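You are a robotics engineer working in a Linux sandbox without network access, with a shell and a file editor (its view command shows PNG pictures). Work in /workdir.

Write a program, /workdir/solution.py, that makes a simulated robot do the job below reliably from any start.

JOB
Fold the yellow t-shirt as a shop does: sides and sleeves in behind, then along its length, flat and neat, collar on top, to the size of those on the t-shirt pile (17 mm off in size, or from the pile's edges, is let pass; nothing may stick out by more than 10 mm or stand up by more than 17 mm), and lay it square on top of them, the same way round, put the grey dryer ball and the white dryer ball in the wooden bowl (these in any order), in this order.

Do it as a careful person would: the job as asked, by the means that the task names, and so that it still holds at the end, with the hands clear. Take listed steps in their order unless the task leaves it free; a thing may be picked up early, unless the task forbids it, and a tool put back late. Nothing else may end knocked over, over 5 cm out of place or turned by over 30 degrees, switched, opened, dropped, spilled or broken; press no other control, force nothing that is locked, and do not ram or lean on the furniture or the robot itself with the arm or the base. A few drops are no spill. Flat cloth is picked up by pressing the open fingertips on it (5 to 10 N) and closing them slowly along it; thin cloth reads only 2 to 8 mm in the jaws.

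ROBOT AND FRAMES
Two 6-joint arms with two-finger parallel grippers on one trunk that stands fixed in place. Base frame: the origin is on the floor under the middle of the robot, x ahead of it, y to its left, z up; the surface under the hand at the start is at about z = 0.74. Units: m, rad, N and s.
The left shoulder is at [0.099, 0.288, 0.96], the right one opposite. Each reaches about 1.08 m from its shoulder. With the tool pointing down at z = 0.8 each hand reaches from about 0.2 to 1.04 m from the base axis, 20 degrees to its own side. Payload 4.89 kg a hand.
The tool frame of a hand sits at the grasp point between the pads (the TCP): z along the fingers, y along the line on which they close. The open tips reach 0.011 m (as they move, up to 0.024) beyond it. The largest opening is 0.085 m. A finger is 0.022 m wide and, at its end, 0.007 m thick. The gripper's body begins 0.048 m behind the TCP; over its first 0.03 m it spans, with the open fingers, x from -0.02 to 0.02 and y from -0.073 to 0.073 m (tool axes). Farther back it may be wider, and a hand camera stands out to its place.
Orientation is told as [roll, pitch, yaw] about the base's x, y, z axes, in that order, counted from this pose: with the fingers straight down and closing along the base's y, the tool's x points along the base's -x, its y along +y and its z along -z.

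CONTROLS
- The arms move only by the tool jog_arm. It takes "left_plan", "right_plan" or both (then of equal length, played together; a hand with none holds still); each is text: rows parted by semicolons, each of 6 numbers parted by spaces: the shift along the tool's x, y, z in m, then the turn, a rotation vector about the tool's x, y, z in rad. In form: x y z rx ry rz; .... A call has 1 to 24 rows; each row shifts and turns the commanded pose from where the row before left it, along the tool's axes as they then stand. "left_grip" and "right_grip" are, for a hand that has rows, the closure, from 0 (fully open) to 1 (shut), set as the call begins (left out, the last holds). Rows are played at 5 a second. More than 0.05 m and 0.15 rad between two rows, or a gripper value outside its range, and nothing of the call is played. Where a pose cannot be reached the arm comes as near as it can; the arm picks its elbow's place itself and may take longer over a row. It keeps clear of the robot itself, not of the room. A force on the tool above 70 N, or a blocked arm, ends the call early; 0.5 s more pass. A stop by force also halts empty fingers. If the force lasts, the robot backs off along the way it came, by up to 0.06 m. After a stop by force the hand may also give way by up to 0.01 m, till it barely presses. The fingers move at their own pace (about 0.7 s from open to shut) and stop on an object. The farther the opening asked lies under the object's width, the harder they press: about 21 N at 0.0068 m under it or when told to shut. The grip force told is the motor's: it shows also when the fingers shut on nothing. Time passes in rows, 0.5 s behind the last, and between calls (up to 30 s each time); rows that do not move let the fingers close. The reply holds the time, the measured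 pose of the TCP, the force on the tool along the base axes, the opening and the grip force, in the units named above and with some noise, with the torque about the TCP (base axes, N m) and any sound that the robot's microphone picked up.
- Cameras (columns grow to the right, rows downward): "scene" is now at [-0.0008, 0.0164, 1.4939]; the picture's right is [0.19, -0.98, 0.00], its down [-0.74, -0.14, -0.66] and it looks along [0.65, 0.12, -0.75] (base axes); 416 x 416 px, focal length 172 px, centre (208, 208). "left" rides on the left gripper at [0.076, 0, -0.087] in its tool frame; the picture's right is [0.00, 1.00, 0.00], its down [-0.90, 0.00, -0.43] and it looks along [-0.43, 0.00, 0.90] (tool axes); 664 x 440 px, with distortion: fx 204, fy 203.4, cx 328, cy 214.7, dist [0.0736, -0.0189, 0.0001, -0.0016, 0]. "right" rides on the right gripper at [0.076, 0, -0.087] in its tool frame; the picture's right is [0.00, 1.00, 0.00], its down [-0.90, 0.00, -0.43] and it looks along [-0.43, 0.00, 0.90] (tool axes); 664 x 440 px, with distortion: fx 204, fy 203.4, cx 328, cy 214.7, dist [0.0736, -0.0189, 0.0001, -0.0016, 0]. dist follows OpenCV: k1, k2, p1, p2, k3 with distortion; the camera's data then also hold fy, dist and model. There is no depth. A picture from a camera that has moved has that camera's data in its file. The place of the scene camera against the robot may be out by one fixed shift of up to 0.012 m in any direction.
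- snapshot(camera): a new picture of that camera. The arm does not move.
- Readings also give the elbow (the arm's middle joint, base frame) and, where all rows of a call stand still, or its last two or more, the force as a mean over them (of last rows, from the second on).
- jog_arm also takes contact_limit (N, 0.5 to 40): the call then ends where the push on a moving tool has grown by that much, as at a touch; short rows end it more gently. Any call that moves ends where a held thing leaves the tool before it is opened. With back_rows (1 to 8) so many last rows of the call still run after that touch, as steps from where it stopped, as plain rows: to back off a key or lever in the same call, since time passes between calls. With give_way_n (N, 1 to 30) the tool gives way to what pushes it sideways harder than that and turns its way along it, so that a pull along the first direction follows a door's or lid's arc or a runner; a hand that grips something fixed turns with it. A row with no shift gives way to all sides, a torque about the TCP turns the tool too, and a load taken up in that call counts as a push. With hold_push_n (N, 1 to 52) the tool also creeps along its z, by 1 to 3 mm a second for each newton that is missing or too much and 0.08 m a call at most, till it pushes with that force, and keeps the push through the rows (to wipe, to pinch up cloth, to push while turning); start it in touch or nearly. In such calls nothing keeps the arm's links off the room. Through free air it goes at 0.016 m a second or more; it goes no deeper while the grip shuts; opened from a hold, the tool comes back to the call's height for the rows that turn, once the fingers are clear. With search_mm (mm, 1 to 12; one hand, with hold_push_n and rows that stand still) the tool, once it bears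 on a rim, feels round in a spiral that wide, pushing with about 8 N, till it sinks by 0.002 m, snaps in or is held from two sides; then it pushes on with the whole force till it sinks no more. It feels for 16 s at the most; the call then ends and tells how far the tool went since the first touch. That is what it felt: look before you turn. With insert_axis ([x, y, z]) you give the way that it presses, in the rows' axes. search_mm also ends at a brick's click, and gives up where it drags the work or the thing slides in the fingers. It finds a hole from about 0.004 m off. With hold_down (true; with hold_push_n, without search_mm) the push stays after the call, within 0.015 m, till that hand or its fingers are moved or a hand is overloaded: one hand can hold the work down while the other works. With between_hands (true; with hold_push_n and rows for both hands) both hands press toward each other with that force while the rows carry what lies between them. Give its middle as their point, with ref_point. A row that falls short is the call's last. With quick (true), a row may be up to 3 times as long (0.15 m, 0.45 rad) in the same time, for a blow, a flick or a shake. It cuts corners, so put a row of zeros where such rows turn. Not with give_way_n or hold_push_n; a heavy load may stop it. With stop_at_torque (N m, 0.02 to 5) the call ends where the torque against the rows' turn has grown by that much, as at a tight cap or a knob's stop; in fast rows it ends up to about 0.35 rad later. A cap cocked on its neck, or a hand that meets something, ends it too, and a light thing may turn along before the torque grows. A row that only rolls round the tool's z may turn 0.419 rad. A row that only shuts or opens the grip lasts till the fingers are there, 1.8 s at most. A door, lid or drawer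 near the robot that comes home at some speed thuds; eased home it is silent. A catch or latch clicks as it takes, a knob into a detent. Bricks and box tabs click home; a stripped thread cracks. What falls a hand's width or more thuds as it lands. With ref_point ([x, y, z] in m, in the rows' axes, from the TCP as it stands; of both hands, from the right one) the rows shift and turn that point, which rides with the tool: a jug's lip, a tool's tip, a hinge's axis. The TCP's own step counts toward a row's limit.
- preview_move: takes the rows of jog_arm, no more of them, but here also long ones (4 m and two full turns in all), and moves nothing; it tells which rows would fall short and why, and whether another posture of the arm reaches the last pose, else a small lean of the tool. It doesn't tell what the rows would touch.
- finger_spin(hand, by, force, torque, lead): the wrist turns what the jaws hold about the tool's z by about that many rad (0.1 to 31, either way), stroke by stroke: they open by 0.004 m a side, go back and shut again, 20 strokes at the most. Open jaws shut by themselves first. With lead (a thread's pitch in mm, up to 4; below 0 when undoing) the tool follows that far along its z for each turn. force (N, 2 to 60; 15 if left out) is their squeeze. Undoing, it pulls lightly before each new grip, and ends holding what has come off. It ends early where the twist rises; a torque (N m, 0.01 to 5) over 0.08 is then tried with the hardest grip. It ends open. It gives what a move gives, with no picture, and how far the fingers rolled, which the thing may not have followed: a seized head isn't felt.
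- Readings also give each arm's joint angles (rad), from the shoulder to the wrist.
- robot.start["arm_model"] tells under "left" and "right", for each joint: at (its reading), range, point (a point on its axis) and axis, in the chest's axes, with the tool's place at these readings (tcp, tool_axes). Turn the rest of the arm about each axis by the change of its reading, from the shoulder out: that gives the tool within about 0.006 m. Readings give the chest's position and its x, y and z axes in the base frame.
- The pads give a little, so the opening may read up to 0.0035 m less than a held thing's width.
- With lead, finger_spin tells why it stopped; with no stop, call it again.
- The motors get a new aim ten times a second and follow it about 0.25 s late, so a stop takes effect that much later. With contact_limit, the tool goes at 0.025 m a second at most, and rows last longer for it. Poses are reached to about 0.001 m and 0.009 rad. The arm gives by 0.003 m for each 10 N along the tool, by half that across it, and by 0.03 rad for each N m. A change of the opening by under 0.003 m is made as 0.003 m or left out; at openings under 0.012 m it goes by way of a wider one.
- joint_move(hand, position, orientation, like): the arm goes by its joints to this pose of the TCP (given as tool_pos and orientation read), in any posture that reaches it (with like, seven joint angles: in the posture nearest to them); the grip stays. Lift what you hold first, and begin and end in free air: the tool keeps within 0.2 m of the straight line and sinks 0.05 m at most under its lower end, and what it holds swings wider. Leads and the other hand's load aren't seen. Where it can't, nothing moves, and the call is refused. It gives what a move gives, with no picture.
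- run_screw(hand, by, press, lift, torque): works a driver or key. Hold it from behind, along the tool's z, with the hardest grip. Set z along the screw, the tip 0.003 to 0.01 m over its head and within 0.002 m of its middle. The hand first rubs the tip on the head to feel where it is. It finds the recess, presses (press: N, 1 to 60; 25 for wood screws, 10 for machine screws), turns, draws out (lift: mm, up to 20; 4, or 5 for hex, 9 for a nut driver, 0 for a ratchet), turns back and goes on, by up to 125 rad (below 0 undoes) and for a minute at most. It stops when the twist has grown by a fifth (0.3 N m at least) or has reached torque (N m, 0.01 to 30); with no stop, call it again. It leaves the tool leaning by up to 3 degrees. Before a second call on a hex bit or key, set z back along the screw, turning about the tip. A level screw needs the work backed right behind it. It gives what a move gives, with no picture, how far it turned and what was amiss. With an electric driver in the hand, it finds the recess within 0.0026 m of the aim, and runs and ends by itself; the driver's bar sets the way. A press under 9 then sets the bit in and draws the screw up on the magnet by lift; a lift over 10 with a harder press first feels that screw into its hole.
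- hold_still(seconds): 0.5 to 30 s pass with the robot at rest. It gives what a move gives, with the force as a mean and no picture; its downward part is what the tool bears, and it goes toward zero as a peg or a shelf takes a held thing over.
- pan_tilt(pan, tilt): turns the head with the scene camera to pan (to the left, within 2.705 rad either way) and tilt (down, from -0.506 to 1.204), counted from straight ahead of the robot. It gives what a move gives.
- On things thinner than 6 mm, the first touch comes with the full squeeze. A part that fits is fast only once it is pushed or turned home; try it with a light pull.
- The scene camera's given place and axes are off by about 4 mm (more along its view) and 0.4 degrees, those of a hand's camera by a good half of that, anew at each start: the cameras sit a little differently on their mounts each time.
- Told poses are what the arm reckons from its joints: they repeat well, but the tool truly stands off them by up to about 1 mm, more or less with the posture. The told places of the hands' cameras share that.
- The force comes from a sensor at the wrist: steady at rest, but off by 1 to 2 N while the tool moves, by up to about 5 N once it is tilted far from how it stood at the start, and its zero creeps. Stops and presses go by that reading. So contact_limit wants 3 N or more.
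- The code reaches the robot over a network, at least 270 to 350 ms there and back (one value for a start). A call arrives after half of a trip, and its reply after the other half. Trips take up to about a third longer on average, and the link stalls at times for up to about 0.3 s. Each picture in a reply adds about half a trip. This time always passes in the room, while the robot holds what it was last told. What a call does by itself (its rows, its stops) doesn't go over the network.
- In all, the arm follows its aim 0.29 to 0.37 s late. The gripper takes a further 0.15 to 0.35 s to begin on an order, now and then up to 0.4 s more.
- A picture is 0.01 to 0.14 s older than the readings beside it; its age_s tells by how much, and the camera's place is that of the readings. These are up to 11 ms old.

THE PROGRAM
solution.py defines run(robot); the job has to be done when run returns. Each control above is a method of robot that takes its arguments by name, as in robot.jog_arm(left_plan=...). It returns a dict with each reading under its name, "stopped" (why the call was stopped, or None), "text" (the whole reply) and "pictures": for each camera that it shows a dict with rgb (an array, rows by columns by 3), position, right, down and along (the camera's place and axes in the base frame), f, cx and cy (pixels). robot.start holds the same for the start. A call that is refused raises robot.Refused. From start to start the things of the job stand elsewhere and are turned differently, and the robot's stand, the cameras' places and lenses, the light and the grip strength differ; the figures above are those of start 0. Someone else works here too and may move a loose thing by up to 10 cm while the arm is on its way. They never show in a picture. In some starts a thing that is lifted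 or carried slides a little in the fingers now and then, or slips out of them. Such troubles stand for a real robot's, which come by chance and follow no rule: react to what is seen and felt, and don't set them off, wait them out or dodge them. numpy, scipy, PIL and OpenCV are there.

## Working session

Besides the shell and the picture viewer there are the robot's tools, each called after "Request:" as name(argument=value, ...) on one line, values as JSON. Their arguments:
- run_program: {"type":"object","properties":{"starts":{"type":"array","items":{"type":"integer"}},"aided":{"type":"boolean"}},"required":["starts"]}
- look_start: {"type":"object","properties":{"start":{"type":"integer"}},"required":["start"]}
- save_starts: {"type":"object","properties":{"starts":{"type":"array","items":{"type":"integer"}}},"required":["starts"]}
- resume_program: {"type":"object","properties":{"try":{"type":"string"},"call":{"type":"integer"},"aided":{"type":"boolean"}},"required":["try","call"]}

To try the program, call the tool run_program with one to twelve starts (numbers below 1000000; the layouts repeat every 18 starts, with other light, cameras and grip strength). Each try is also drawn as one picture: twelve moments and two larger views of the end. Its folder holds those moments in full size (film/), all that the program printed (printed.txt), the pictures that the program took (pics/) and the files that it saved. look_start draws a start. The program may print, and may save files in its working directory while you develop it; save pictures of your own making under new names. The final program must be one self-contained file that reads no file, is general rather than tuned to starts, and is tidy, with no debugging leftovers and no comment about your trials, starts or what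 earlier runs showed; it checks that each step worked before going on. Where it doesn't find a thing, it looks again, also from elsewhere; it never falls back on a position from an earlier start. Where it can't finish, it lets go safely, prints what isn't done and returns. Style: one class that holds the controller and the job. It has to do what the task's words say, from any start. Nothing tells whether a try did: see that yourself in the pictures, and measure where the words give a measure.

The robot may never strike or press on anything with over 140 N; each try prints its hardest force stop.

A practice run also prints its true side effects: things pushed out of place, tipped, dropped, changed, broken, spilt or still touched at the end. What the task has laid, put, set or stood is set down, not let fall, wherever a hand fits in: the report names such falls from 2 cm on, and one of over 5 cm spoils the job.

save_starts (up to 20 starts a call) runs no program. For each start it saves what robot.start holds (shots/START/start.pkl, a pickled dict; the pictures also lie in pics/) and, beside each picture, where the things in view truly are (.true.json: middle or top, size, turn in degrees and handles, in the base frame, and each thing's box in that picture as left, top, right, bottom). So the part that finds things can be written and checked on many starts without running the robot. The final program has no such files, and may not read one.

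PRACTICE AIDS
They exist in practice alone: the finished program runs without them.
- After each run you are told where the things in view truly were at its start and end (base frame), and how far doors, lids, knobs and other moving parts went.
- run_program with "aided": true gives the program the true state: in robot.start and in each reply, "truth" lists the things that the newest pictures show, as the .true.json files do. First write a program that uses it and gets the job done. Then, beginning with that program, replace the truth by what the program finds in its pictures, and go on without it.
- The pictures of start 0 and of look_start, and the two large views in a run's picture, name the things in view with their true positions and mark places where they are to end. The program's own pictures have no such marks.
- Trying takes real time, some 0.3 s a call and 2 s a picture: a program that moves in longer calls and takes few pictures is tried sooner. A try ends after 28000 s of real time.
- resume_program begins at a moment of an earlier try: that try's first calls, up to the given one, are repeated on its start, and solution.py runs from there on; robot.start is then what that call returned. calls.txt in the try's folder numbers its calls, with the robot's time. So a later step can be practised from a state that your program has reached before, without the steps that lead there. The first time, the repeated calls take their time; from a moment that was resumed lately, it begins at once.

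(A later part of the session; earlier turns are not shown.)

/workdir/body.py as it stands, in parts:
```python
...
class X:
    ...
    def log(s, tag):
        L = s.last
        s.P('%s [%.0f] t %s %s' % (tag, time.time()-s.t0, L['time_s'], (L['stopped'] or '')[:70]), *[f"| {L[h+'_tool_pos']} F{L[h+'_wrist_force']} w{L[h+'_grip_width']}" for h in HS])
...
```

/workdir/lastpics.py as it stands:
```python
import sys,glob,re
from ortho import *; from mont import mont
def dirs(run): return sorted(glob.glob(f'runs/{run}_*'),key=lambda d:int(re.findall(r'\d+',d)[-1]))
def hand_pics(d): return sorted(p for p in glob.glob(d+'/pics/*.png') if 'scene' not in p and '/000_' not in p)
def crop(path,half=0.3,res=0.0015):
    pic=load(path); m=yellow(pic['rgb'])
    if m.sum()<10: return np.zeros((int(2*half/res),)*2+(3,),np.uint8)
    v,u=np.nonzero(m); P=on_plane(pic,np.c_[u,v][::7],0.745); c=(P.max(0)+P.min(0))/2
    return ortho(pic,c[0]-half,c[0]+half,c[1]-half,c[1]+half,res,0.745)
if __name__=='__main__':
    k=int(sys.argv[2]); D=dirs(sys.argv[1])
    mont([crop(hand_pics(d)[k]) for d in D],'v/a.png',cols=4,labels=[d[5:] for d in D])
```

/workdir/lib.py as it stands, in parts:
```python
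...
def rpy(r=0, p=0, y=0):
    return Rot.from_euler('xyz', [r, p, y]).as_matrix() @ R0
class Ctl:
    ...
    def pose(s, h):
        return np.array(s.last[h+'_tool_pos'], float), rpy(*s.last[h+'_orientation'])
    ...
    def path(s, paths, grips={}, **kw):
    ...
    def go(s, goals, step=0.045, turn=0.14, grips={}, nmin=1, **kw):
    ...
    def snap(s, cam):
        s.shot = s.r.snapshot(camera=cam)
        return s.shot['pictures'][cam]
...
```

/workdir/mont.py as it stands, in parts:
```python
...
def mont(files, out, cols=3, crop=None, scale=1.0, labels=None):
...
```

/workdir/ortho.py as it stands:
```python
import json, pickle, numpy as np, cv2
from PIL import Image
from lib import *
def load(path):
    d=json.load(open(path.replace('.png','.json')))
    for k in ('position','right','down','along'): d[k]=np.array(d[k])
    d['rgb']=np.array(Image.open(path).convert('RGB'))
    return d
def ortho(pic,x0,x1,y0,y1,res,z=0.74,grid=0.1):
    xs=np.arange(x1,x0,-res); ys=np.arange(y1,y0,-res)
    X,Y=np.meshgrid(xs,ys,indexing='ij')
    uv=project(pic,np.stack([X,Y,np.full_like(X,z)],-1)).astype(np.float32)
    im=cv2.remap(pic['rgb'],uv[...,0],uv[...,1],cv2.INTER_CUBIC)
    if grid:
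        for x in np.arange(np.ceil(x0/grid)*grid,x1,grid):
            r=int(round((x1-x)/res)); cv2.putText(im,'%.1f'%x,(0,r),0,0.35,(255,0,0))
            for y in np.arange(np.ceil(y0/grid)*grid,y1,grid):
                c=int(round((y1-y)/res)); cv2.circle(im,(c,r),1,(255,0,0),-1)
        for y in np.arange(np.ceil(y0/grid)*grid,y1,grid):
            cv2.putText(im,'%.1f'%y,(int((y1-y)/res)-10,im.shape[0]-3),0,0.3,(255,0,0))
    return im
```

Request:
run_program(starts=[12,30,48,4,22,40,1,19,37,10,28,46], aided=true)

```text
start 12: the program ran to its end; ended at 105 s after 43 calls; force stops 0; side effects: none; picture: runs/008_start12/film.png
truly, at the start (base frame, m): yellow t-shirt middle [0.477, 0.449, 0.766], its own corners (two of the hem, then the upper outer ends) [[0.496, 0.446, 0.741], [0.452, 0.497, 0.741], [0.424, 0.528, 0.745], [0.555, 0.389, 0.741]], the middle of its top edge [0.456, 0.562, 0.741], 24% lying open; grey dryer ball middle [0.694, -0.265, 0.765], turned -92.0 degrees; bowl top [0.694, 0.431, 0.746], turned -115.0 degrees; white dryer ball middle [0.758, -0.379, 0.765], turned -70.0 degrees; wooden bowl middle [0.694, 0.431, 0.763], turned -115.0 degrees; folded blue t-shirt middle [0.456, -0.371, 0.771], turned -90.0 degrees; folded green t-shirt middle [0.455, -0.38, 0.75], turned -93.0 degrees; laundry whitener box middle [0.94, 0.65, 0.825], turned -84.0 degrees
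truly, at the end (base frame, m): yellow t-shirt middle [0.471, 0.023, 0.749], its own corners (two of the hem, then the upper outer ends) [[0.631, -0.095, 0.756], [0.601, -0.19, 0.743], [0.397, -0.045, 0.741], [0.499, 0.094, 0.762]], the middle of its top edge [0.302, 0.141, 0.742], 55% lying open; grey dryer ball middle [0.694, -0.265, 0.765], turned -92.0 degrees; bowl top [0.694, 0.431, 0.746], turned -115.0 degrees; white dryer ball middle [0.758, -0.379, 0.765], turned -70.0 degrees; folded blue t-shirt middle [0.456, -0.371, 0.771], turned -90.0 degrees; folded green t-shirt middle [0.455, -0.38, 0.75], turned -93.0 degrees; wooden bowl middle [0.694, 0.431, 0.763], turned -115.0 degrees

start 30: the program ran to its end; ended at 107 s after 43 calls; force stops 0; side effects: none; picture: runs/008_start30/film.png
truly, at the start (base frame, m): yellow t-shirt middle [0.477, 0.449, 0.766], its own corners (two of the hem, then the upper outer ends) [[0.496, 0.446, 0.741], [0.452, 0.497, 0.741], [0.424, 0.528, 0.745], [0.555, 0.389, 0.741]], the middle of its top edge [0.456, 0.562, 0.741], 24% lying open; grey dryer ball middle [0.694, -0.265, 0.765], turned -92.0 degrees; bowl top [0.694, 0.431, 0.746], turned -115.0 degrees; white dryer ball middle [0.758, -0.379, 0.765], turned -70.0 degrees; wooden bowl middle [0.694, 0.431, 0.763], turned -115.0 degrees
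truly, at the end (base frame, m): yellow t-shirt middle [0.486, 0.063, 0.751], its own corners (two of the hem, then the upper outer ends) [[0.641, -0.029, 0.746], [0.644, -0.126, 0.746], [0.434, 0.021, 0.764], [0.475, 0.127, 0.75]], the middle of its top edge [0.418, 0.108, 0.742], 47% lying open; grey dryer ball middle [0.694, -0.265, 0.765], turned -92.0 degrees; bowl top [0.694, 0.431, 0.746], turned -115.0 degrees; white dryer ball middle [0.758, -0.379, 0.765], turned -70.0 degrees; wooden bowl middle [0.694, 0.431, 0.763], turned -115.0 degrees

start 48: the program ran to its end; ended at 118 s after 43 calls; force stops 0; side effects: none; picture: runs/008_start48/film.png
truly, at the start (base frame, m): yellow t-shirt middle [0.477, 0.449, 0.766], its own corners (two of the hem, then the upper outer ends) [[0.496, 0.446, 0.741], [0.452, 0.497, 0.741], [0.424, 0.528, 0.745], [0.555, 0.389, 0.741]], the middle of its top edge [0.456, 0.562, 0.741], 24% lying open; grey dryer ball middle [0.694, -0.265, 0.765], turned -92.0 degrees; bowl top [0.694, 0.431, 0.746], turned -115.0 degrees; white dryer ball middle [0.758, -0.379, 0.765], turned -70.0 degrees; wooden bowl middle [0.694, 0.431, 0.763], turned -115.0 degrees; folded blue t-shirt middle [0.456, -0.371, 0.771], turned -90.0 degrees; folded green t-shirt middle [0.455, -0.38, 0.75], turned -93.0 degrees
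truly, at the end (base frame, m): yellow t-shirt middle [0.616, 0.098, 0.755], its own corners (two of the hem, then the upper outer ends) [[0.566, 0.025, 0.741], [0.744, -0.001, 0.743], [0.445, 0.041, 0.747], [0.663, 0.122, 0.757]], the middle of its top edge [0.611, 0.212, 0.742], 36% lying open; grey dryer ball middle [0.694, -0.265, 0.765], turned -92.0 degrees; bowl top [0.694, 0.431, 0.746], turned -115.0 degrees; white dryer ball middle [0.758, -0.379, 0.765], turned -70.0 degrees; wooden bowl middle [0.694, 0.431, 0.763], turned -115.0 degrees

start 4: the program ran to its end; ended at 120 s after 43 calls; force stops 1, the hardest at 83 N; side effects: none; picture: runs/008_start4/film.png
truly, at the start (base frame, m): yellow t-shirt middle [0.574, 0.255, 0.766], its own corners (two of the hem, then the upper outer ends) [[0.591, 0.246, 0.741], [0.565, 0.308, 0.741], [0.548, 0.346, 0.745], [0.63, 0.173, 0.741]], the middle of its top edge [0.589, 0.369, 0.741], 24% lying open; grey dryer ball middle [0.782, -0.323, 0.765], turned -82.0 degrees; bowl top [0.796, 0.45, 0.746], turned -63.0 degrees; white dryer ball middle [0.837, -0.48, 0.765], turned -106.0 degrees; folded blue t-shirt middle [0.574, -0.441, 0.771], turned -94.0 degrees; wooden bowl middle [0.796, 0.45, 0.763], turned -63.0 degrees; folded green t-shirt middle [0.572, -0.454, 0.75], turned -97.0 degrees
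truly, at the end (base frame, m): yellow t-shirt middle [0.797, -0.134, 0.756], its own corners (two of the hem, then the upper outer ends) [[0.693, -0.015, 0.742], [0.732, -0.264, 0.748], [0.725, -0.095, 0.741], [0.837, -0.137, 0.746]], the middle of its top edge [0.851, -0.205, 0.774], 30% lying open; grey dryer ball middle [0.785, -0.331, 0.765], turned -99.0 degrees; white dryer ball middle [0.837, -0.48, 0.765], turned -106.0 degrees; folded blue t-shirt middle [0.574, -0.441, 0.771], turned -94.0 degrees; folded green t-shirt middle [0.572, -0.454, 0.75], turned -97.0 degrees

start 22: the program ran to its end; ended at 116 s after 43 calls; force stops 0; side effects: none; picture: runs/008_start22/film.png
truly, at the start (base frame, m): yellow t-shirt middle [0.574, 0.255, 0.766], its own corners (two of the hem, then the upper outer ends) [[0.591, 0.246, 0.741], [0.565, 0.308, 0.741], [0.548, 0.346, 0.745], [0.63, 0.173, 0.741]], the middle of its top edge [0.589, 0.369, 0.741], 24% lying open; grey dryer ball middle [0.782, -0.323, 0.765], turned -82.0 degrees; bowl top [0.796, 0.45, 0.746], turned -63.0 degrees; white dryer ball middle [0.837, -0.48, 0.765], turned -106.0 degrees; wooden bowl middle [0.796, 0.45, 0.763], turned -63.0 degrees; folded blue t-shirt middle [0.574, -0.441, 0.771], turned -94.0 degrees; folded green t-shirt middle [0.572, -0.454, 0.75], turned -97.0 degrees
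truly, at the end (base frame, m): yellow t-shirt middle [0.74, -0.096, 0.763], its own corners (two of the hem, then the upper outer ends) [[0.707, -0.17, 0.768], [0.745, -0.003, 0.798], [0.781, 0.09, 0.751], [0.687, -0.297, 0.75]], the middle of its top edge [0.705, -0.06, 0.753], 24% lying open; grey dryer ball middle [0.785, -0.325, 0.765], turned -93.0 degrees; white dryer ball middle [0.837, -0.48, 0.765], turned -106.0 degrees; folded blue t-shirt middle [0.574, -0.441, 0.771], turned -94.0 degrees; folded green t-shirt middle [0.572, -0.454, 0.75], turned -97.0 degrees

start 40: the program ran to its end; ended at 116 s after 43 calls; force stops 0; side effects: none; picture: runs/008_start40/film.png
truly, at the start (base frame, m): yellow t-shirt middle [0.574, 0.255, 0.766], its own corners (two of the hem, then the upper outer ends) [[0.591, 0.246, 0.741], [0.565, 0.308, 0.741], [0.548, 0.346, 0.745], [0.63, 0.173, 0.741]], the middle of its top edge [0.589, 0.369, 0.741], 24% lying open; grey dryer ball middle [0.782, -0.323, 0.765], turned -82.0 degrees; bowl top [0.796, 0.45, 0.746], turned -63.0 degrees; white dryer ball middle [0.837, -0.48, 0.765], turned -106.0 degrees; folded blue t-shirt middle [0.574, -0.441, 0.771], turned -94.0 degrees; folded green t-shirt middle [0.572, -0.454, 0.75], turned -97.0 degrees
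truly, at the end (base frame, m): yellow t-shirt middle [0.755, -0.035, 0.756], its own corners (two of the hem, then the upper outer ends) [[0.634, 0.065, 0.75], [0.728, -0.174, 0.758], [0.59, -0.116, 0.753], [0.894, -0.008, 0.756]], the middle of its top edge [0.793, -0.024, 0.748], 30% lying open; grey dryer ball middle [0.785, -0.324, 0.765], turned -95.0 degrees; bowl top [0.796, 0.45, 0.746], turned -63.0 degrees; white dryer ball middle [0.837, -0.48, 0.765], turned -106.0 degrees; folded blue t-shirt middle [0.574, -0.441, 0.771], turned -94.0 degrees; folded green t-shirt middle [0.572, -0.454, 0.75], turned -97.0 degrees

start 1: the program ran to its end; ended at 119 s after 43 calls; force stops 2, the hardest at 95 N; side effects: none; picture: runs/008_start1/film.png
truly, at the start (base frame, m): yellow t-shirt middle [0.354, 0.384, 0.766], its own corners (two of the hem, then the upper outer ends) [[0.369, 0.373, 0.741], [0.354, 0.438, 0.741], [0.345, 0.479, 0.745], [0.394, 0.294, 0.741]], the middle of its top edge [0.389, 0.494, 0.741], 23% lying open; grey dryer ball middle [0.479, -0.232, 0.765], turned -78.0 degrees; bowl top [0.628, 0.461, 0.746], turned -64.0 degrees; white dryer ball middle [0.608, -0.27, 0.765], turned -88.0 degrees; wooden bowl middle [0.628, 0.461, 0.763], turned -64.0 degrees
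truly, at the end (base frame, m): yellow t-shirt middle [0.613, 0.115, 0.756], its own corners (two of the hem, then the upper outer ends) [[0.708, 0.127, 0.744], [0.707, 0.01, 0.741], [0.414, 0.079, 0.752], [0.593, 0.148, 0.751]], the middle of its top edge [0.631, 0.182, 0.767], 35% lying open; grey dryer ball middle [0.479, -0.232, 0.765], turned -78.0 degrees; bowl top [0.628, 0.461, 0.746], turned -64.0 degrees; white dryer ball middle [0.608, -0.27, 0.765], turned -88.0 degrees; wooden bowl middle [0.628, 0.461, 0.763], turned -64.0 degrees; laundry whitener box middle [0.84, 0.65, 0.825], turned -84.0 degrees

start 19: the program ran to its end; ended at 111 s after 43 calls; force stops 0; side effects: none; picture: runs/008_start19/film.png
truly, at the start (base frame, m): yellow t-shirt middle [0.354, 0.384, 0.766], its own corners (two of the hem, then the upper outer ends) [[0.369, 0.373, 0.741], [0.354, 0.438, 0.741], [0.345, 0.479, 0.745], [0.394, 0.294, 0.741]], the middle of its top edge [0.389, 0.494, 0.741], 23% lying open; grey dryer ball middle [0.479, -0.232, 0.765], turned -78.0 degrees; bowl top [0.628, 0.461, 0.746], turned -64.0 degrees; white dryer ball middle [0.608, -0.27, 0.765], turned -88.0 degrees; wooden bowl middle [0.628, 0.461, 0.763], turned -64.0 degrees; laundry whitener box middle [0.84, 0.65, 0.825], turned -84.0 degrees
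truly, at the end (base frame, m): yellow t-shirt middle [0.421, 0.017, 0.765], its own corners (two of the hem, then the upper outer ends) [[0.442, 0.127, 0.745], [0.446, 0.018, 0.741], [0.379, 0.015, 0.741], [0.464, -0.107, 0.745]], the middle of its top edge [0.333, -0.001, 0.758], 24% lying open; grey dryer ball middle [0.479, -0.232, 0.765], turned -78.0 degrees; bowl top [0.628, 0.461, 0.746], turned -64.0 degrees; white dryer ball middle [0.608, -0.27, 0.765], turned -88.0 degrees; wooden bowl middle [0.628, 0.461, 0.763], turned -64.0 degrees

start 37: the program ran to its end; ended at 119 s after 43 calls; force stops 0; side effects: none; picture: runs/008_start37/film.png
truly, at the start (base frame, m): yellow t-shirt middle [0.354, 0.384, 0.766], its own corners (two of the hem, then the upper outer ends) [[0.369, 0.373, 0.741], [0.354, 0.438, 0.741], [0.345, 0.479, 0.745], [0.394, 0.294, 0.741]], the middle of its top edge [0.389, 0.494, 0.741], 23% lying open; grey dryer ball middle [0.479, -0.232, 0.765], turned -78.0 degrees; bowl top [0.628, 0.461, 0.746], turned -64.0 degrees; white dryer ball middle [0.608, -0.27, 0.765], turned -88.0 degrees; wooden bowl middle [0.628, 0.461, 0.763], turned -64.0 degrees
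truly, at the end (base frame, m): yellow t-shirt middle [0.514, 0.003, 0.748], its own corners (two of the hem, then the upper outer ends) [[0.527, -0.033, 0.742], [0.66, -0.193, 0.741], [0.39, -0.121, 0.741], [0.51, 0.265, 0.741]], the middle of its top edge [0.354, 0.072, 0.744], 71% lying open; grey dryer ball middle [0.479, -0.232, 0.765], turned -78.0 degrees; bowl top [0.628, 0.461, 0.746], turned -64.0 degrees; white dryer ball middle [0.608, -0.27, 0.765], turned -88.0 degrees; wooden bowl middle [0.628, 0.461, 0.763], turned -64.0 degrees; laundry whitener box middle [0.84, 0.65, 0.825], turned -84.0 degrees; folded blue t-shirt middle [0.367, -0.388, 0.771], turned -84.0 degrees

start 10: the program ran to its end; ended at 127 s after 43 calls; force stops 0; side effects: none; picture: runs/008_start10/film.png
truly, at the start (base frame, m): yellow t-shirt middle [0.592, 0.344, 0.766], its own corners (two of the hem, then the upper outer ends) [[0.61, 0.337, 0.741], [0.576, 0.395, 0.741], [0.554, 0.431, 0.745], [0.659, 0.271, 0.741]], the middle of its top edge [0.592, 0.459, 0.741], 24% lying open; grey dryer ball middle [0.855, -0.326, 0.765], turned -70.0 degrees; bowl top [0.784, 0.364, 0.746], turned -64.0 degrees; white dryer ball middle [0.767, -0.392, 0.765], turned -119.0 degrees; wooden bowl middle [0.784, 0.364, 0.763], turned -64.0 degrees; folded blue t-shirt middle [0.563, -0.463, 0.771], turned -92.0 degrees
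truly, at the end (base frame, m): yellow t-shirt middle [0.683, 0.009, 0.762], its own corners (two of the hem, then the upper outer ends) [[0.63, -0.031, 0.749], [0.745, -0.099, 0.749], [0.585, -0.046, 0.754], [0.829, 0.068, 0.756]], the middle of its top edge [0.755, -0.07, 0.783], 26% lying open; grey dryer ball middle [0.855, -0.326, 0.765], turned -70.0 degrees; bowl top [0.784, 0.364, 0.746], turned -64.0 degrees; white dryer ball middle [0.767, -0.392, 0.765], turned -119.0 degrees; wooden bowl middle [0.784, 0.364, 0.763], turned -64.0 degrees; folded blue t-shirt middle [0.563, -0.463, 0.771], turned -92.0 degrees

start 28: the program ran to its end; ended at 125 s after 43 calls; force stops 2, the hardest at 84 N; side effects: none; picture: runs/008_start28/film.png
truly, at the start (base frame, m): yellow t-shirt middle [0.592, 0.344, 0.766], its own corners (two of the hem, then the upper outer ends) [[0.61, 0.337, 0.741], [0.576, 0.395, 0.741], [0.554, 0.431, 0.745], [0.659, 0.271, 0.741]], the middle of its top edge [0.592, 0.459, 0.741], 24% lying open; grey dryer ball middle [0.855, -0.326, 0.765], turned -70.0 degrees; bowl top [0.784, 0.364, 0.746], turned -64.0 degrees; white dryer ball middle [0.767, -0.392, 0.765], turned -119.0 degrees; wooden bowl middle [0.784, 0.364, 0.763], turned -64.0 degrees; folded blue t-shirt middle [0.563, -0.463, 0.771], turned -92.0 degrees; folded green t-shirt middle [0.561, -0.474, 0.75], turned -95.0 degrees
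truly, at the end (base frame, m): yellow t-shirt middle [0.468, -0.112, 0.744], its own corners (two of the hem, then the upper outer ends) [[0.417, 0.03, 0.742], [0.4, 0.008, 0.609], [0.436, -0.161, 0.748], [0.607, -0.182, 0.755]], the middle of its top edge [0.452, -0.184, 0.742], 27% lying open; grey dryer ball middle [0.855, -0.326, 0.765], turned -70.0 degrees; bowl top [0.784, 0.364, 0.746], turned -64.0 degrees; white dryer ball middle [0.767, -0.392, 0.765], turned -119.0 degrees; wooden bowl middle [0.784, 0.364, 0.763], turned -64.0 degrees

start 46: the program ran to its end; ended at 111 s after 43 calls; force stops 2, the hardest at 107 N; side effects: none; picture: runs/008_start46/film.png
truly, at the start (base frame, m): yellow t-shirt middle [0.592, 0.344, 0.766], its own corners (two of the hem, then the upper outer ends) [[0.61, 0.337, 0.741], [0.576, 0.395, 0.741], [0.554, 0.431, 0.745], [0.659, 0.271, 0.741]], the middle of its top edge [0.592, 0.459, 0.741], 24% lying open; grey dryer ball middle [0.855, -0.326, 0.765], turned -70.0 degrees; bowl top [0.784, 0.364, 0.746], turned -64.0 degrees; white dryer ball middle [0.767, -0.392, 0.765], turned -119.0 degrees; folded blue t-shirt middle [0.563, -0.463, 0.771], turned -92.0 degrees; wooden bowl middle [0.784, 0.364, 0.763], turned -64.0 degrees; folded green t-shirt middle [0.561, -0.474, 0.75], turned -95.0 degrees
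truly, at the end (base frame, m): yellow t-shirt middle [0.706, 0.029, 0.758], its own corners (two of the hem, then the upper outer ends) [[0.601, 0.027, 0.743], [0.764, -0.122, 0.75], [0.514, -0.054, 0.757], [0.771, 0.017, 0.741]], the middle of its top edge [0.71, 0.082, 0.754], 29% lying open; grey dryer ball middle [0.855, -0.326, 0.765], turned -70.0 degrees; bowl top [0.784, 0.364, 0.746], turned -64.0 degrees; white dryer ball middle [0.767, -0.392, 0.765], turned -119.0 degrees; wooden bowl middle [0.784, 0.364, 0.763], turned -64.0 degrees
```

```bash
cd /workdir; cat > stages.py <<'EOF'
import sys
from lastpics import *
run=sys.argv[1]; ks=eval(sys.argv[2]); D=dirs(run)
if len(sys.argv)>3: D=[f'runs/{run}_start{s}' for s in eval(sys.argv[3])]
res=float(sys.argv[4]) if len(sys.argv)>4 else 0.0022
ims=[];L=[]
for d in D:
    H=hand_pics(d)
    for k in ks:
        ims.append(crop(H[k],0.29,res) if k<len(H) else np.zeros((10,10,3),np.uint8)); L.append(d[14:]+' #%d'%k)
mont(ims,'v/a.png',cols=len(ks)*max(1,6//len(ks)),labels=L)
EOF
python3 stages.py 008 '[2,3,4]'; sed 's/F\[[^]]*, \([^],]*\)\]/F\1/g' runs/008_start12/log.txt | cut -c1-190
```

```text
variant 0 0
 [2] t 1.4  | [0.5069, 0.4487, 1.0001] F-0.1 w0.0852 | [0.5444, -0.1331, 1.0692] F-0.2 w0.0852
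    left ([[0.496, 0.446, 0.741], [0.452, 0.497, 0.741], [0.424, 0.528, 0.745], [0.555, 0.389, 0.741]], [0.456, 0.562, 0.741], 0.24, 0.813)
touch [19] t 4.0  | [0.5753, 0.3826, 0.7658] F7.3 w0.0412 | [0.5442, -0.1332, 1.0694] F0.0 w0.0852
shut [85] t 7.9  | [0.5756, 0.3824, 0.7677] F7.3 w0.004 | [0.5442, -0.1332, 1.0694] F0.0 w0.0852
hang [170] t 11.9  | [0.4398, -0.0903, 1.1995] F-0.8 w0.004 | [0.4901, -0.4203, 1.0498] F-0.1 w0.0852
laid [243] t 16.3  | [0.4394, 0.3793, 0.7897] F-0.3 w0.004 | [0.4603, -0.0505, 0.9995] F0.6 w0.0852
    right ([[0.464, 0.115, 0.748], [0.312, -0.039, 0.753], [0.418, 0.007, 0.743], [0.421, 0.391, 0.76]], [0.445, 0.251, 0.755], 0.32, 0.795)
touch [283] t 19.0  | [0.4394, 0.3794, 0.7897] F0.1 w0.004 | [0.3163, -0.0253, 0.7633] F6.4 w0.0404
shut [314] t 21.2  | [0.4394, 0.3794, 0.7897] F-0.1 w0.004 | [0.3163, -0.0248, 0.7649] F8.0 w0.0036
up [365] t 24.3  | [0.3093, 0.2456, 1.0995] F-1.0 w0.004 | [0.3106, -0.1863, 1.0996] F0.3 w0.0036
down [407] t 27.1  | [0.6496, 0.2468, 0.775] F0.2 w0.004 | [0.6503, -0.1867, 0.7748] F0.8 w0.0036
free [449] t 31.0  | [0.4893, 0.3895, 1.0393] F-0.5 w0.03 | [0.481, 0.03, 1.1395] F0.2 w0.0296
    right ([[0.52, -0.001, 0.743], [0.672, -0.195, 0.749], [0.365, -0.09, 0.749], [0.63, 0.266, 0.749]], [0.435, 0.162, 0.743], 0.66, 0.781)
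touch [469] t 33.9  | [0.5396, 0.2051, 0.7646] F9.0 w0.0408 | [0.3996, 0.0336, 0.7636] F8.9 w0.04
shut [585] t 40.1  | [0.5394, 0.2047, 0.7667] F7.8 w0.0068 | [0.4002, 0.0345, 0.7657] F7.3 w0.0036
D 0.21155393994525562
hang [656] t 44.4  | [0.7804, 0.1736, 1.1533] F-1.0 w0.0068 | [0.7681, -0.0325, 1.1498] F1.1 w0.0036
laid [758] t 48.6  | [0.3623, 0.1728, 0.7714] F0.5 w0.0068 | [0.3517, -0.0298, 0.7663] F2.5 w0.0032
free [856] t 54.5  | [0.5437, 0.4298, 1.0395] F0.1 w0.0296 | [0.5228, 0.0728, 1.134] F-0.4 w0.0292
    right ([[0.648, 0.072, 0.756], [0.673, -0.033, 0.748], [0.361, -0.078, 0.741], [0.442, 0.171, 0.761]], [0.284, 0.124, 0.702], 0.63, 0.779)
touch [861] t 57.0  | [0.629, 0.0718, 0.8236] F-12.9 w0.0396 | [0.641, -0.0249, 0.8249] F13.1 w0.0404
shut [863] t 59.0  | [0.6306, 0.0697, 0.8172] F3.4 w0.0 | [0.6405, -0.0263, 0.8199] F-2.3 w0.0
D 0.0759351657246145
hang [866] t 60.3  | [0.6292, 0.0709, 0.858] F-11.3 w0.0 | [0.6414, -0.0239, 0.8591] F10.7 w0.0
laid [868] t 61.5  | [0.6354, 0.0756, 0.8523] F-3.2 w0.0 | [0.6446, -0.021, 0.8537] F3.0 w0.0
free [871] t 64.4  | [0.6664, 0.075, 0.9008] F0.6 w0.03 | [0.6738, -0.0201, 0.9028] F-1.1 w0.03
    right ([[0.648, 0.072, 0.756], [0.673, -0.033, 0.748], [0.361, -0.078, 0.741], [0.442, 0.171, 0.761]], [0.284, 0.124, 0.702], 0.63, 0.779)
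flat 0.10793516572461452 0.39073328499118176 0.2618434646883515
touch [874] t 66.5  | [0.6353, 0.0823, 0.8919] F2.4 w0.04 | [0.6685, -0.0145, 0.8995] F-2.2 w0.04
shut [878] t 68.8  | [0.634, 0.0823, 0.8841] F-2.6 w0.0 | [0.6685, -0.0146, 0.8911] F2.9 w0.0
fold [881] t 72.2  | [0.4857, 0.2289, 0.7801] F0.4 w0.0 | [0.6682, 0.2029, 0.7656] F0.2 w0.0
free [886] t 76.5  | [0.4749, 0.4207, 1.0574] F-0.2 w0.03 | [0.4641, 0.0868, 1.0791] F0.4 w0.03
    right ([[0.648, 0.072, 0.756], [0.673, -0.033, 0.748], [0.361, -0.078, 0.741], [0.442, 0.171, 0.761]], [0.284, 0.124, 0.702], 0.63, 0.779)
touch [902] t 79.8  | [0.6617, -0.0084, 0.7652] F6.9 w0.0404 | [0.3969, -0.0514, 0.7641] F7.3 w0.0404
shut [1009] t 86.2  | [0.662, -0.0086, 0.7672] F7.9 w0.0048 | [0.3975, -0.0508, 0.7658] F7.5 w0.0036
fold [1053] t 88.8  | [0.6211, -0.1527, 0.7706] F-0.6 w0.0044 | [0.4154, 0.0129, 0.776] F2.9 w0.0032
free [1087] t 92.1  | [0.6279, -0.1299, 0.802] F-1.3 w0.0296 | [0.4229, 0.0384, 0.8159] F0.4 w0.0304
    right ([[0.631, -0.095, 0.756], [0.601, -0.19, 0.743], [0.397, -0.045, 0.741], [0.499, 0.094, 0.762]], [0.302, 0.141, 0.742], 0.55, 0.779)
touch [1092] t 93.8  | [0.5338, -0.0265, 0.8091] F-1.0 w0.0404 | [0.3797, 0.0137, 0.8184] F0.5 w0.0404
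press [1094] t 95.4  | [0.5323, -0.0296, 0.8021] F-0.1 w0.0404 | [0.3806, 0.0125, 0.8134] F0.9 w0.0404
shut [1096] t 97.5  | [0.5312, -0.0307, 0.7957] F0.1 w0.0 | [0.3809, 0.0112, 0.8101] F0.9 w0.0
fold [1099] t 98.6  | [0.5288, -0.0257, 0.7989] F-0.6 w0.0 | [0.3808, 0.0113, 0.8102] F1.3 w0.0
free [1104] t 102.3  | [0.5579, -0.0331, 0.9381] F0.0 w0.03 | [0.4083, 0.0028, 0.9376] F1.2 w0.03
    right ([[0.631, -0.095, 0.756], [0.601, -0.19, 0.743], [0.397, -0.045, 0.741], [0.499, 0.094, 0.762]], [0.302, 0.141, 0.742], 0.55, 0.779)
 [1108] t 104.5  | [0.5576, -0.0333, 0.938] F-0.2 w0.03 | [0.4175, 0.1092, 0.8443] F0.7 w0.03
    right ([[0.631, -0.095, 0.756], [0.601, -0.19, 0.743], [0.397, -0.045, 0.741], [0.499, 0.094, 0.762]], [0.302, 0.141, 0.742], 0.55, 0.779)
```

View /workdir/v/a.png

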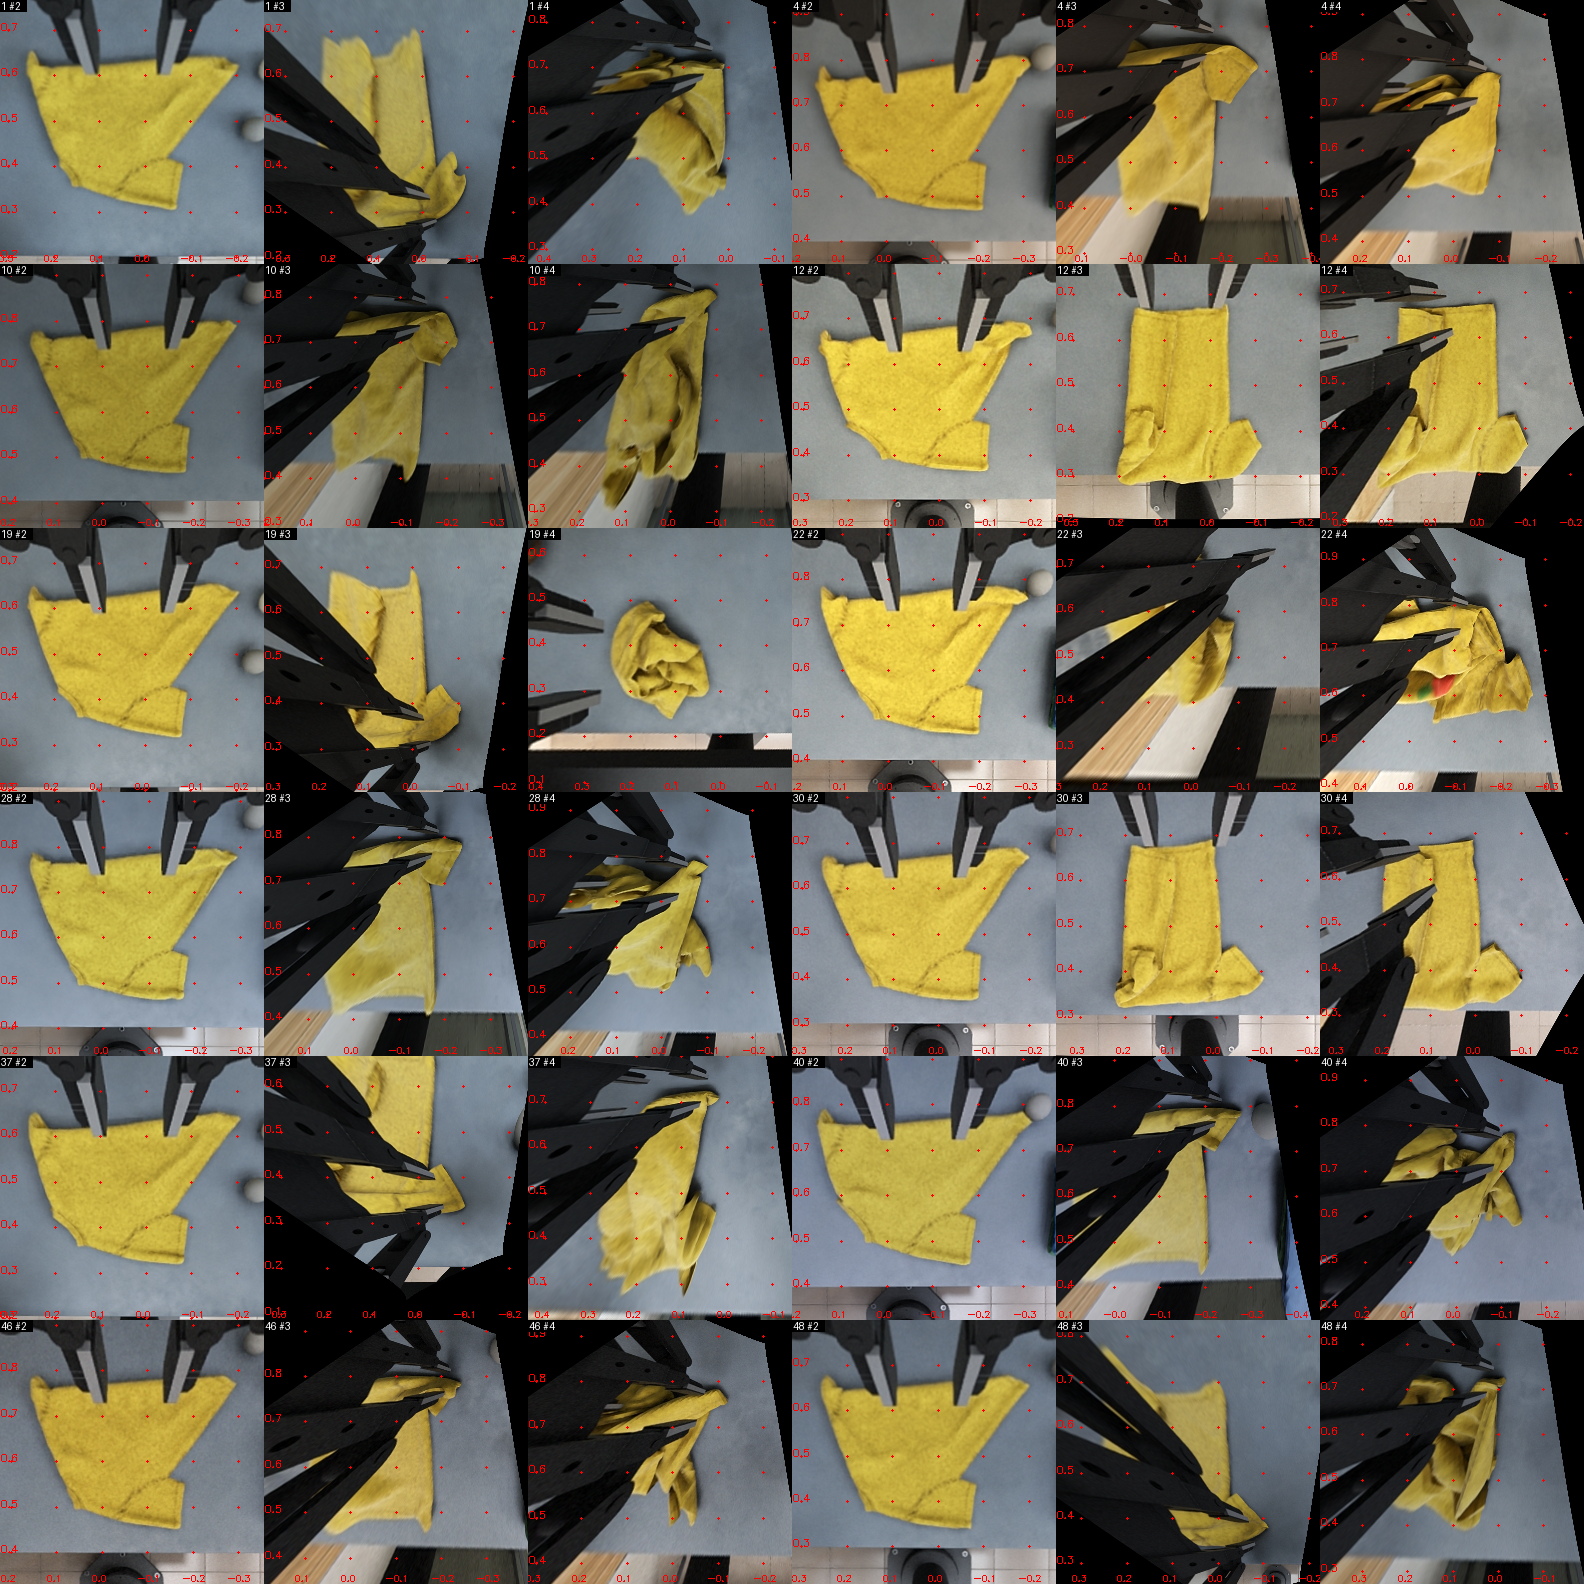

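```bash
cd /workdir; cat > lg.sh <<'EOF'
#!/bin/bash
sed 's/F\[[^]]*, \([^],]*\)\]/F\1/g' runs/$1_start$2/log.txt | sed -n "$3p" | cut -c1-${4:-200}
EOF
chmod +x lg.sh; for s in 4 1 48 22; do echo == $s; ./lg.sh 008 $s 15,21 230; done; grep -h -o 'stopped.*|' runs/008*/log.txt | cut -d'|' -f1 | sed 's/row [0-9]*//' | sort | uniq -c
```

```text
== 4
touch [551] t 40.1  | [0.6505, 0.0987, 0.7646] F8.9 w0.0403 | [0.5034, -0.0657, 0.7643] F6.8 w0.0403
shut [655] t 46.5  | [0.6508, 0.0985, 0.7669] F6.1 w0.0048 | [0.5044, -0.0652, 0.7659] F6.7 w0.0039
D 0.2122181827946094
hang [750] t 50.6  | [0.3474, 0.0246, 1.153] F-0.8 w0.0048 | [0.3484, -0.1839, 1.1531] F0.0 w0.0036
laid [831] t 54.4  | [0.7667, 0.0241, 0.7919] F-0.4 w0.0045 | [0.779, -0.184, 0.7867] F2.1 w0.0036
free [886] t 57.6  | [0.7667, 0.0251, 0.7932] F-0.4 w0.0297 | [0.79, -0.1861, 0.7977] F0.8 w0.0297
    right ([[0.508, -0.088, 0.741], [0.399, -0.17, 0.749], [0.717, -0.271, 0.752], [0.698, 0.018, 0.741]], [0.709, -0.036, 0.773], 0.53, 0.806)
== 1
touch [639] t 42.7  | [0.5113, 0.2037, 0.7652] F9.9 w0.0407 | [0.354, 0.065, 0.7638] F8.5 w0.0405
shut [786] t 49.2  | [0.5111, 0.2035, 0.7677] F7.6 w0.0048 | [0.3543, 0.0652, 0.766] F7.4 w0.0048
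D 0.2007025582896638
hang [878] t 53.5  | [0.7501, 0.1671, 1.1524] F-0.8 w0.0048 | [0.75, -0.0285, 1.1545] F0.2 w0.0044
laid [968] t 57.6  | [0.3014, 0.1676, 0.7723] F2.6 w0.0053 | [0.3016, -0.0277, 0.7724] F0.8 w0.0044
free [1018] t 61.0  | [0.293, 0.1688, 0.7814] F0.1 w0.0299 | [0.2892, -0.0304, 0.7848] F0.3 w0.0293
    right ([[0.634, 0.118, 0.747], [0.666, -0.002, 0.753], [0.368, -0.095, 0.741], [0.412, 0.166, 0.767]], [0.301, 0.105, 0.742], 0.59, 0.785)
== 48
touch [638] t 38.0  | [0.5785, 0.2128, 0.7653] F11.3 w0.0408 | [0.3683, 0.0019, 0.7644] F7.5 w0.0408
shut [680] t 40.6  | [0.5786, 0.2125, 0.7678] F6.3 w0.0068 | [0.3694, 0.0025, 0.7664] F7.0 w0.0031
D 0.2888581121711301
hang [795] t 45.2  | [0.7799, 0.2107, 1.1534] F-0.4 w0.0065 | [0.7792, -0.0704, 1.1527] F-0.4 w0.0031
laid [908] t 49.4  | [0.362, 0.2108, 0.7731] F4.9 w0.0061 | [0.3621, -0.0704, 0.7715] F-0.5 w0.0031
free [970] t 52.8  | [0.354, 0.2119, 0.7808] F-1.0 w0.0299 | [0.3498, -0.0739, 0.7838] F-2.3 w0.0299
    right ([[0.633, 0.131, 0.745], [0.679, -0.007, 0.742], [0.381, -0.096, 0.748], [0.412, 0.163, 0.752]], [0.399, 0.129, 0.742], 0.56, 0.788)
== 22
touch [540] t 36.1  | [0.6637, 0.0989, 0.7661] F10.7 w0.0381 | [0.4909, -0.0862, 0.7643] F6.3 w0.0408
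shut [642] t 42.5  | [0.6637, 0.0993, 0.768] F7.0 w0.0061 | [0.4921, -0.0858, 0.7662] F6.9 w0.0048
D 0.242300783198865
hang [741] t 46.3 stopped in row 15 (right hand): the held thing left the tool; the comm | [0.3494, 0.0425, 1.1526] F-0.6 w0.0044 | [0.3488, -0.2016, 1.1521] F-0.4 w0.0
laid [810] t 50.1  | [0.7731, 0.0416, 0.7903] F2.4 w0.0044 | [0.78, -0.2009, 0.7855] F-0.1 w0.0
free [842] t 52.5  | [0.774, 0.0425, 0.7922] F1.5 w0.0292 | [0.7902, -0.2011, 0.7985] F-0.5 w0.0299
    right ([[0.552, -0.051, 0.742], [0.368, 0.098, 0.706], [0.445, 0.133, 0.761], [0.713, 0.046, 0.747]], [0.689, 0.119, 0.742], 0.46, 0.785)
      2 stopped in  (left hand): the arm was blocked (arm near the other  
      4 stopped in  (left hand): the arm was blocked (hand on the other a 
      2 stopped in  (left hand): the force on the tool passed its limit a 
      5 stopped in  (right hand): the force on the tool passed its limit  
      1 stopped in  (right hand): the held thing left the tool; the comm 
```

```bash
cd /workdir; cat > arm.py <<'EOF'
UP = np.array([0.0, 0.0, 1.0])
def dot(a, b): return (a*b).sum(-1)
def unit(v):
    v = np.asarray(v, float)
    return v/np.maximum(np.linalg.norm(v, axis=-1, keepdims=True), 1e-9)
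def gap(A, B):
    """Least distance between the skins of two sets of capsules (ends, ends, radii), per pose."""
    p, d = A[0][:, :, None], (A[1]-A[0])[:, :, None]
    q, e = B[0][:, None], (B[1]-B[0])[:, None]
    r = p-q
    a, b, c, f, g = dot(d, d)+1e-9, dot(d, e), dot(d, r), dot(e, r), dot(e, e)+1e-9
    s = np.clip((b*f-c*g)/np.maximum(a*g-b*b, 1e-12), 0, 1)
    t = np.clip((b*s+f)/g, 0, 1)
    s = np.clip((b*t-c)/a, 0, 1)
    return (np.linalg.norm(r+s[..., None]*d-t[..., None]*e, axis=-1)-A[2][:, None]-B[2]).min((1, 2))
class Arm:
    def __init__(s, start, hand):
        m = start['arm_model'][hand]
        P = np.array(m['point'])+start['chest position']; ax = np.array(m['axis'])
        s.side = 1 if hand == 'left' else -1
        s.base = P[0]; n = ax[1]
        flat = lambda v: np.linalg.norm(v-n*(v @ n))
        s.upper, s.fore, s.link = flat(P[3]-P[1]), flat(P[4]-P[3]), abs((P[6]-P[5]) @ ax[5])
        s.offset = (P[6]-P[0]) @ n
        s.tool = abs((np.array(m['tcp'])+start['chest position']-P[5]) @ ax[6])
    def solve(s, p, R):
        x, y, z = R[..., 0], R[..., 1], R[..., 2]
        W = p-s.tool*z; d = W-s.base
        rad = np.maximum(np.hypot(d[:, 0], d[:, 1]), abs(s.offset)+1e-6)
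        az = np.arctan2(d[:, 1], d[:, 0])-np.arcsin(s.offset/rad)
        e = np.stack([np.cos(az), np.sin(az), 0*az], -1); n = np.cross(UP, e)
        a5 = unit(np.cross(z, n))
        w2 = W-s.link*a5; w1 = w2-s.offset*n
        u, v = dot(w1-s.base, e), w1[:, 2]-s.base[2]
        span = np.hypot(u, v)
        lift = np.arctan2(v, u)+np.arccos(np.clip((s.upper**2+span**2-s.fore**2)/(2*s.upper*span), -1, 1))
        elbow = s.base+s.upper*(np.cos(lift)[:, None]*e+np.sin(lift)[:, None]*UP)
        roll = np.arctan2(dot(np.cross(a5, -x), -z), dot(a5, -x))
        cam = p+0.08*x-0.095*z; inner = s.offset*n; base = np.broadcast_to(s.base, p.shape)
        hand = (np.stack([W-0.02*z, p-0.05*z, p-0.065*z-0.05*y, p-0.095*z, w2], 1), np.stack([p-0.11*z, p+0.01*z, p-0.065*z+0.05*y, cam, W], 1), np.array([0.048, 0.025, 0.025, 0.03, 0.048]))
        links = (np.stack([w1-0.15*inner, elbow], 1), np.stack([w2, w1], 1), np.array([0.048, 0.05]))
        own = (np.stack([base+inner, base-0.15*UP], 1), np.stack([elbow+inner, base], 1), np.array([0.065, 0.075]))
        parts = tuple(np.concatenate([a, b], 1) for a, b in zip(hand[:2], links[:2]))+(np.r_[hand[2], links[2]],)
        plate = np.hypot(np.maximum(hand[1][..., 0]-0.17, 0), np.maximum(hand[1][..., 2]-0.80, 0))-hand[2]
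        return dict(reach=s.upper+s.fore-span, own=gap(hand, own), plate=plate.min(1), roll=roll, side=dot(z, n), parts=parts, span=span, elbow=elbow)
EOF
cat > body.py <<'EOF'
import pickle
def run(robot):
    c = Ctl(robot); out = open('log.txt', 'w'); rng = np.random.default_rng(0); res = []
    def P(*a): print(*a, file=out, flush=True)
    def prev(goals):
        a = {}
        for h, (q, Q) in goals.items():
            p, R = c.pose(h)
            a[h+'_plan'] = ' '.join('%.5f' % v for v in np.r_[R.T @ (np.array(q)-p), Rot.from_matrix(R.T @ Q).as_rotvec()])
        res.append((goals, robot.preview_move(**a)['text']))
    def ori(yaw): return Rot.from_rotvec(np.r_[rng.normal(0, 0.3, 2), 0]).as_matrix() @ rpy(0, 0, yaw)
    def tail(): return [l for l in c.last['text'].split('\n') if ':' not in l[:24] or 'stopped' in l], c.last['left_tool_pos'], c.last['time_s']
    c.go({'left': ([0.5, 0.2, 0.95], rpy()), 'right': ([0.5, -0.6, 0.95], rpy())})
    for i in range(150):
        prev({'left': ([rng.uniform(0.15, 0.45), rng.uniform(-0.15, 0.55), rng.choice([0.765, 0.8, 1.0, 1.2])], ori(rng.uniform(-2.2, 2.2)))})
    for i in range(60):
        a = rng.uniform(-0.9, 0.2); r = rng.uniform(0.75, 1.05)
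        prev({'left': ([0.06+r*np.cos(a), 0.42+r*np.sin(a), rng.choice([0.765, 1.0, 1.2])], ori(rng.uniform(-2.9, 2.9)))})
    c.go({'left': ([0.55, 0.3, 0.95], rpy()), 'right': ([0.55, -0.05, 0.85], rpy(0, 0, 1.57))})
    for i in range(80):
        a = rng.uniform(-0.3, 3.4); r = rng.uniform(0.08, 0.25)
        prev({'left': ([0.55+r*np.cos(a), -0.05+r*np.sin(a), 0.85], ori(rng.uniform(-2.2, 2.2)))}); res[-1][0]['fixed'] = c.pose('right')
    c.go({'left': ([0.55, 0.3, 0.95], rpy()), 'right': ([0.55, -0.3, 0.95], rpy())})
    for i in range(40):
        a = rng.uniform(0, 3.14); r = rng.uniform(0.05, 0.2)/2*np.array([np.cos(a), np.sin(a), 0])
        prev({'left': ([0.55, 0, 0.85]+r, ori(rng.uniform(-2.2, 0))), 'right': ([0.55, 0, 0.85]-r, ori(rng.uniform(0, 2.2)))})
    pickle.dump(res, open('prev.pkl', 'wb'))
    c.go({'left': ([0.92, 0.1, 0.85], rpy())})
    c.path({'left': [(np.array([x, 0.1, 0.85]), rpy()) for x in (0.95, 0.98, 0.95, 0.91, 0.87, 0.83)]}); P(tail())
    c.last = robot.jog_arm(left_plan='0.04 0 0 0 0 0'); P(tail())
    c.go({'left': ([0.6, 0.3, 0.9], rpy(0, 0, -2.4))}); P(tail(), c.last['left_joint angles'], c.last['left_orientation'])
    c.go({'left': ([0.5, 0.1, 0.9], rpy(0, 0, 0))}); c.snap('left')
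    for g in (0.5, 0.65, 1.0):
        c.go({'left': (None, None)}, grips={'left': g}); c.snap('left')
EOF
cat lib.py arm.py body.py > solution.py
```

```text
(no output)
```

Request:
run_program(starts=[0], aided=true)

```text
start 0: the program ran to its end; ended at 158 s after 345 calls; force stops 0; side effects: none; picture: runs/009_start0/film.png
truly, at the start (base frame, m): yellow t-shirt middle [0.494, 0.42, 0.766], its own corners (two of the hem, then the upper outer ends) [[0.513, 0.415, 0.741], [0.472, 0.468, 0.741], [0.446, 0.502, 0.745], [0.568, 0.355, 0.741]], the middle of its top edge [0.48, 0.534, 0.741], 24% lying open; grey dryer ball middle [0.778, -0.198, 0.765], turned -91.0 degrees; bowl top [0.662, 0.4, 0.746], turned -110.0 degrees; white dryer ball middle [0.672, -0.347, 0.765], turned -103.0 degrees; folded blue t-shirt middle [0.473, -0.317, 0.771], turned -90.0 degrees; wooden bowl middle [0.662, 0.4, 0.763], turned -110.0 degrees; folded green t-shirt middle [0.472, -0.326, 0.75], turned -93.0 degrees
truly, at the end (base frame, m): yellow t-shirt middle [0.494, 0.42, 0.766], its own corners (two of the hem, then the upper outer ends) [[0.513, 0.415, 0.741], [0.472, 0.468, 0.741], [0.446, 0.502, 0.745], [0.568, 0.355, 0.741]], the middle of its top edge [0.48, 0.534, 0.741], 24% lying open; grey dryer ball middle [0.778, -0.198, 0.765], turned -91.0 degrees; bowl top [0.662, 0.4, 0.746], turned -110.0 degrees; white dryer ball middle [0.672, -0.347, 0.765], turned -103.0 degrees; folded blue t-shirt middle [0.473, -0.317, 0.771], turned -90.0 degrees; folded green t-shirt middle [0.472, -0.326, 0.75], turned -93.0 degrees; wooden bowl middle [0.662, 0.4, 0.763], turned -110.0 degrees
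```

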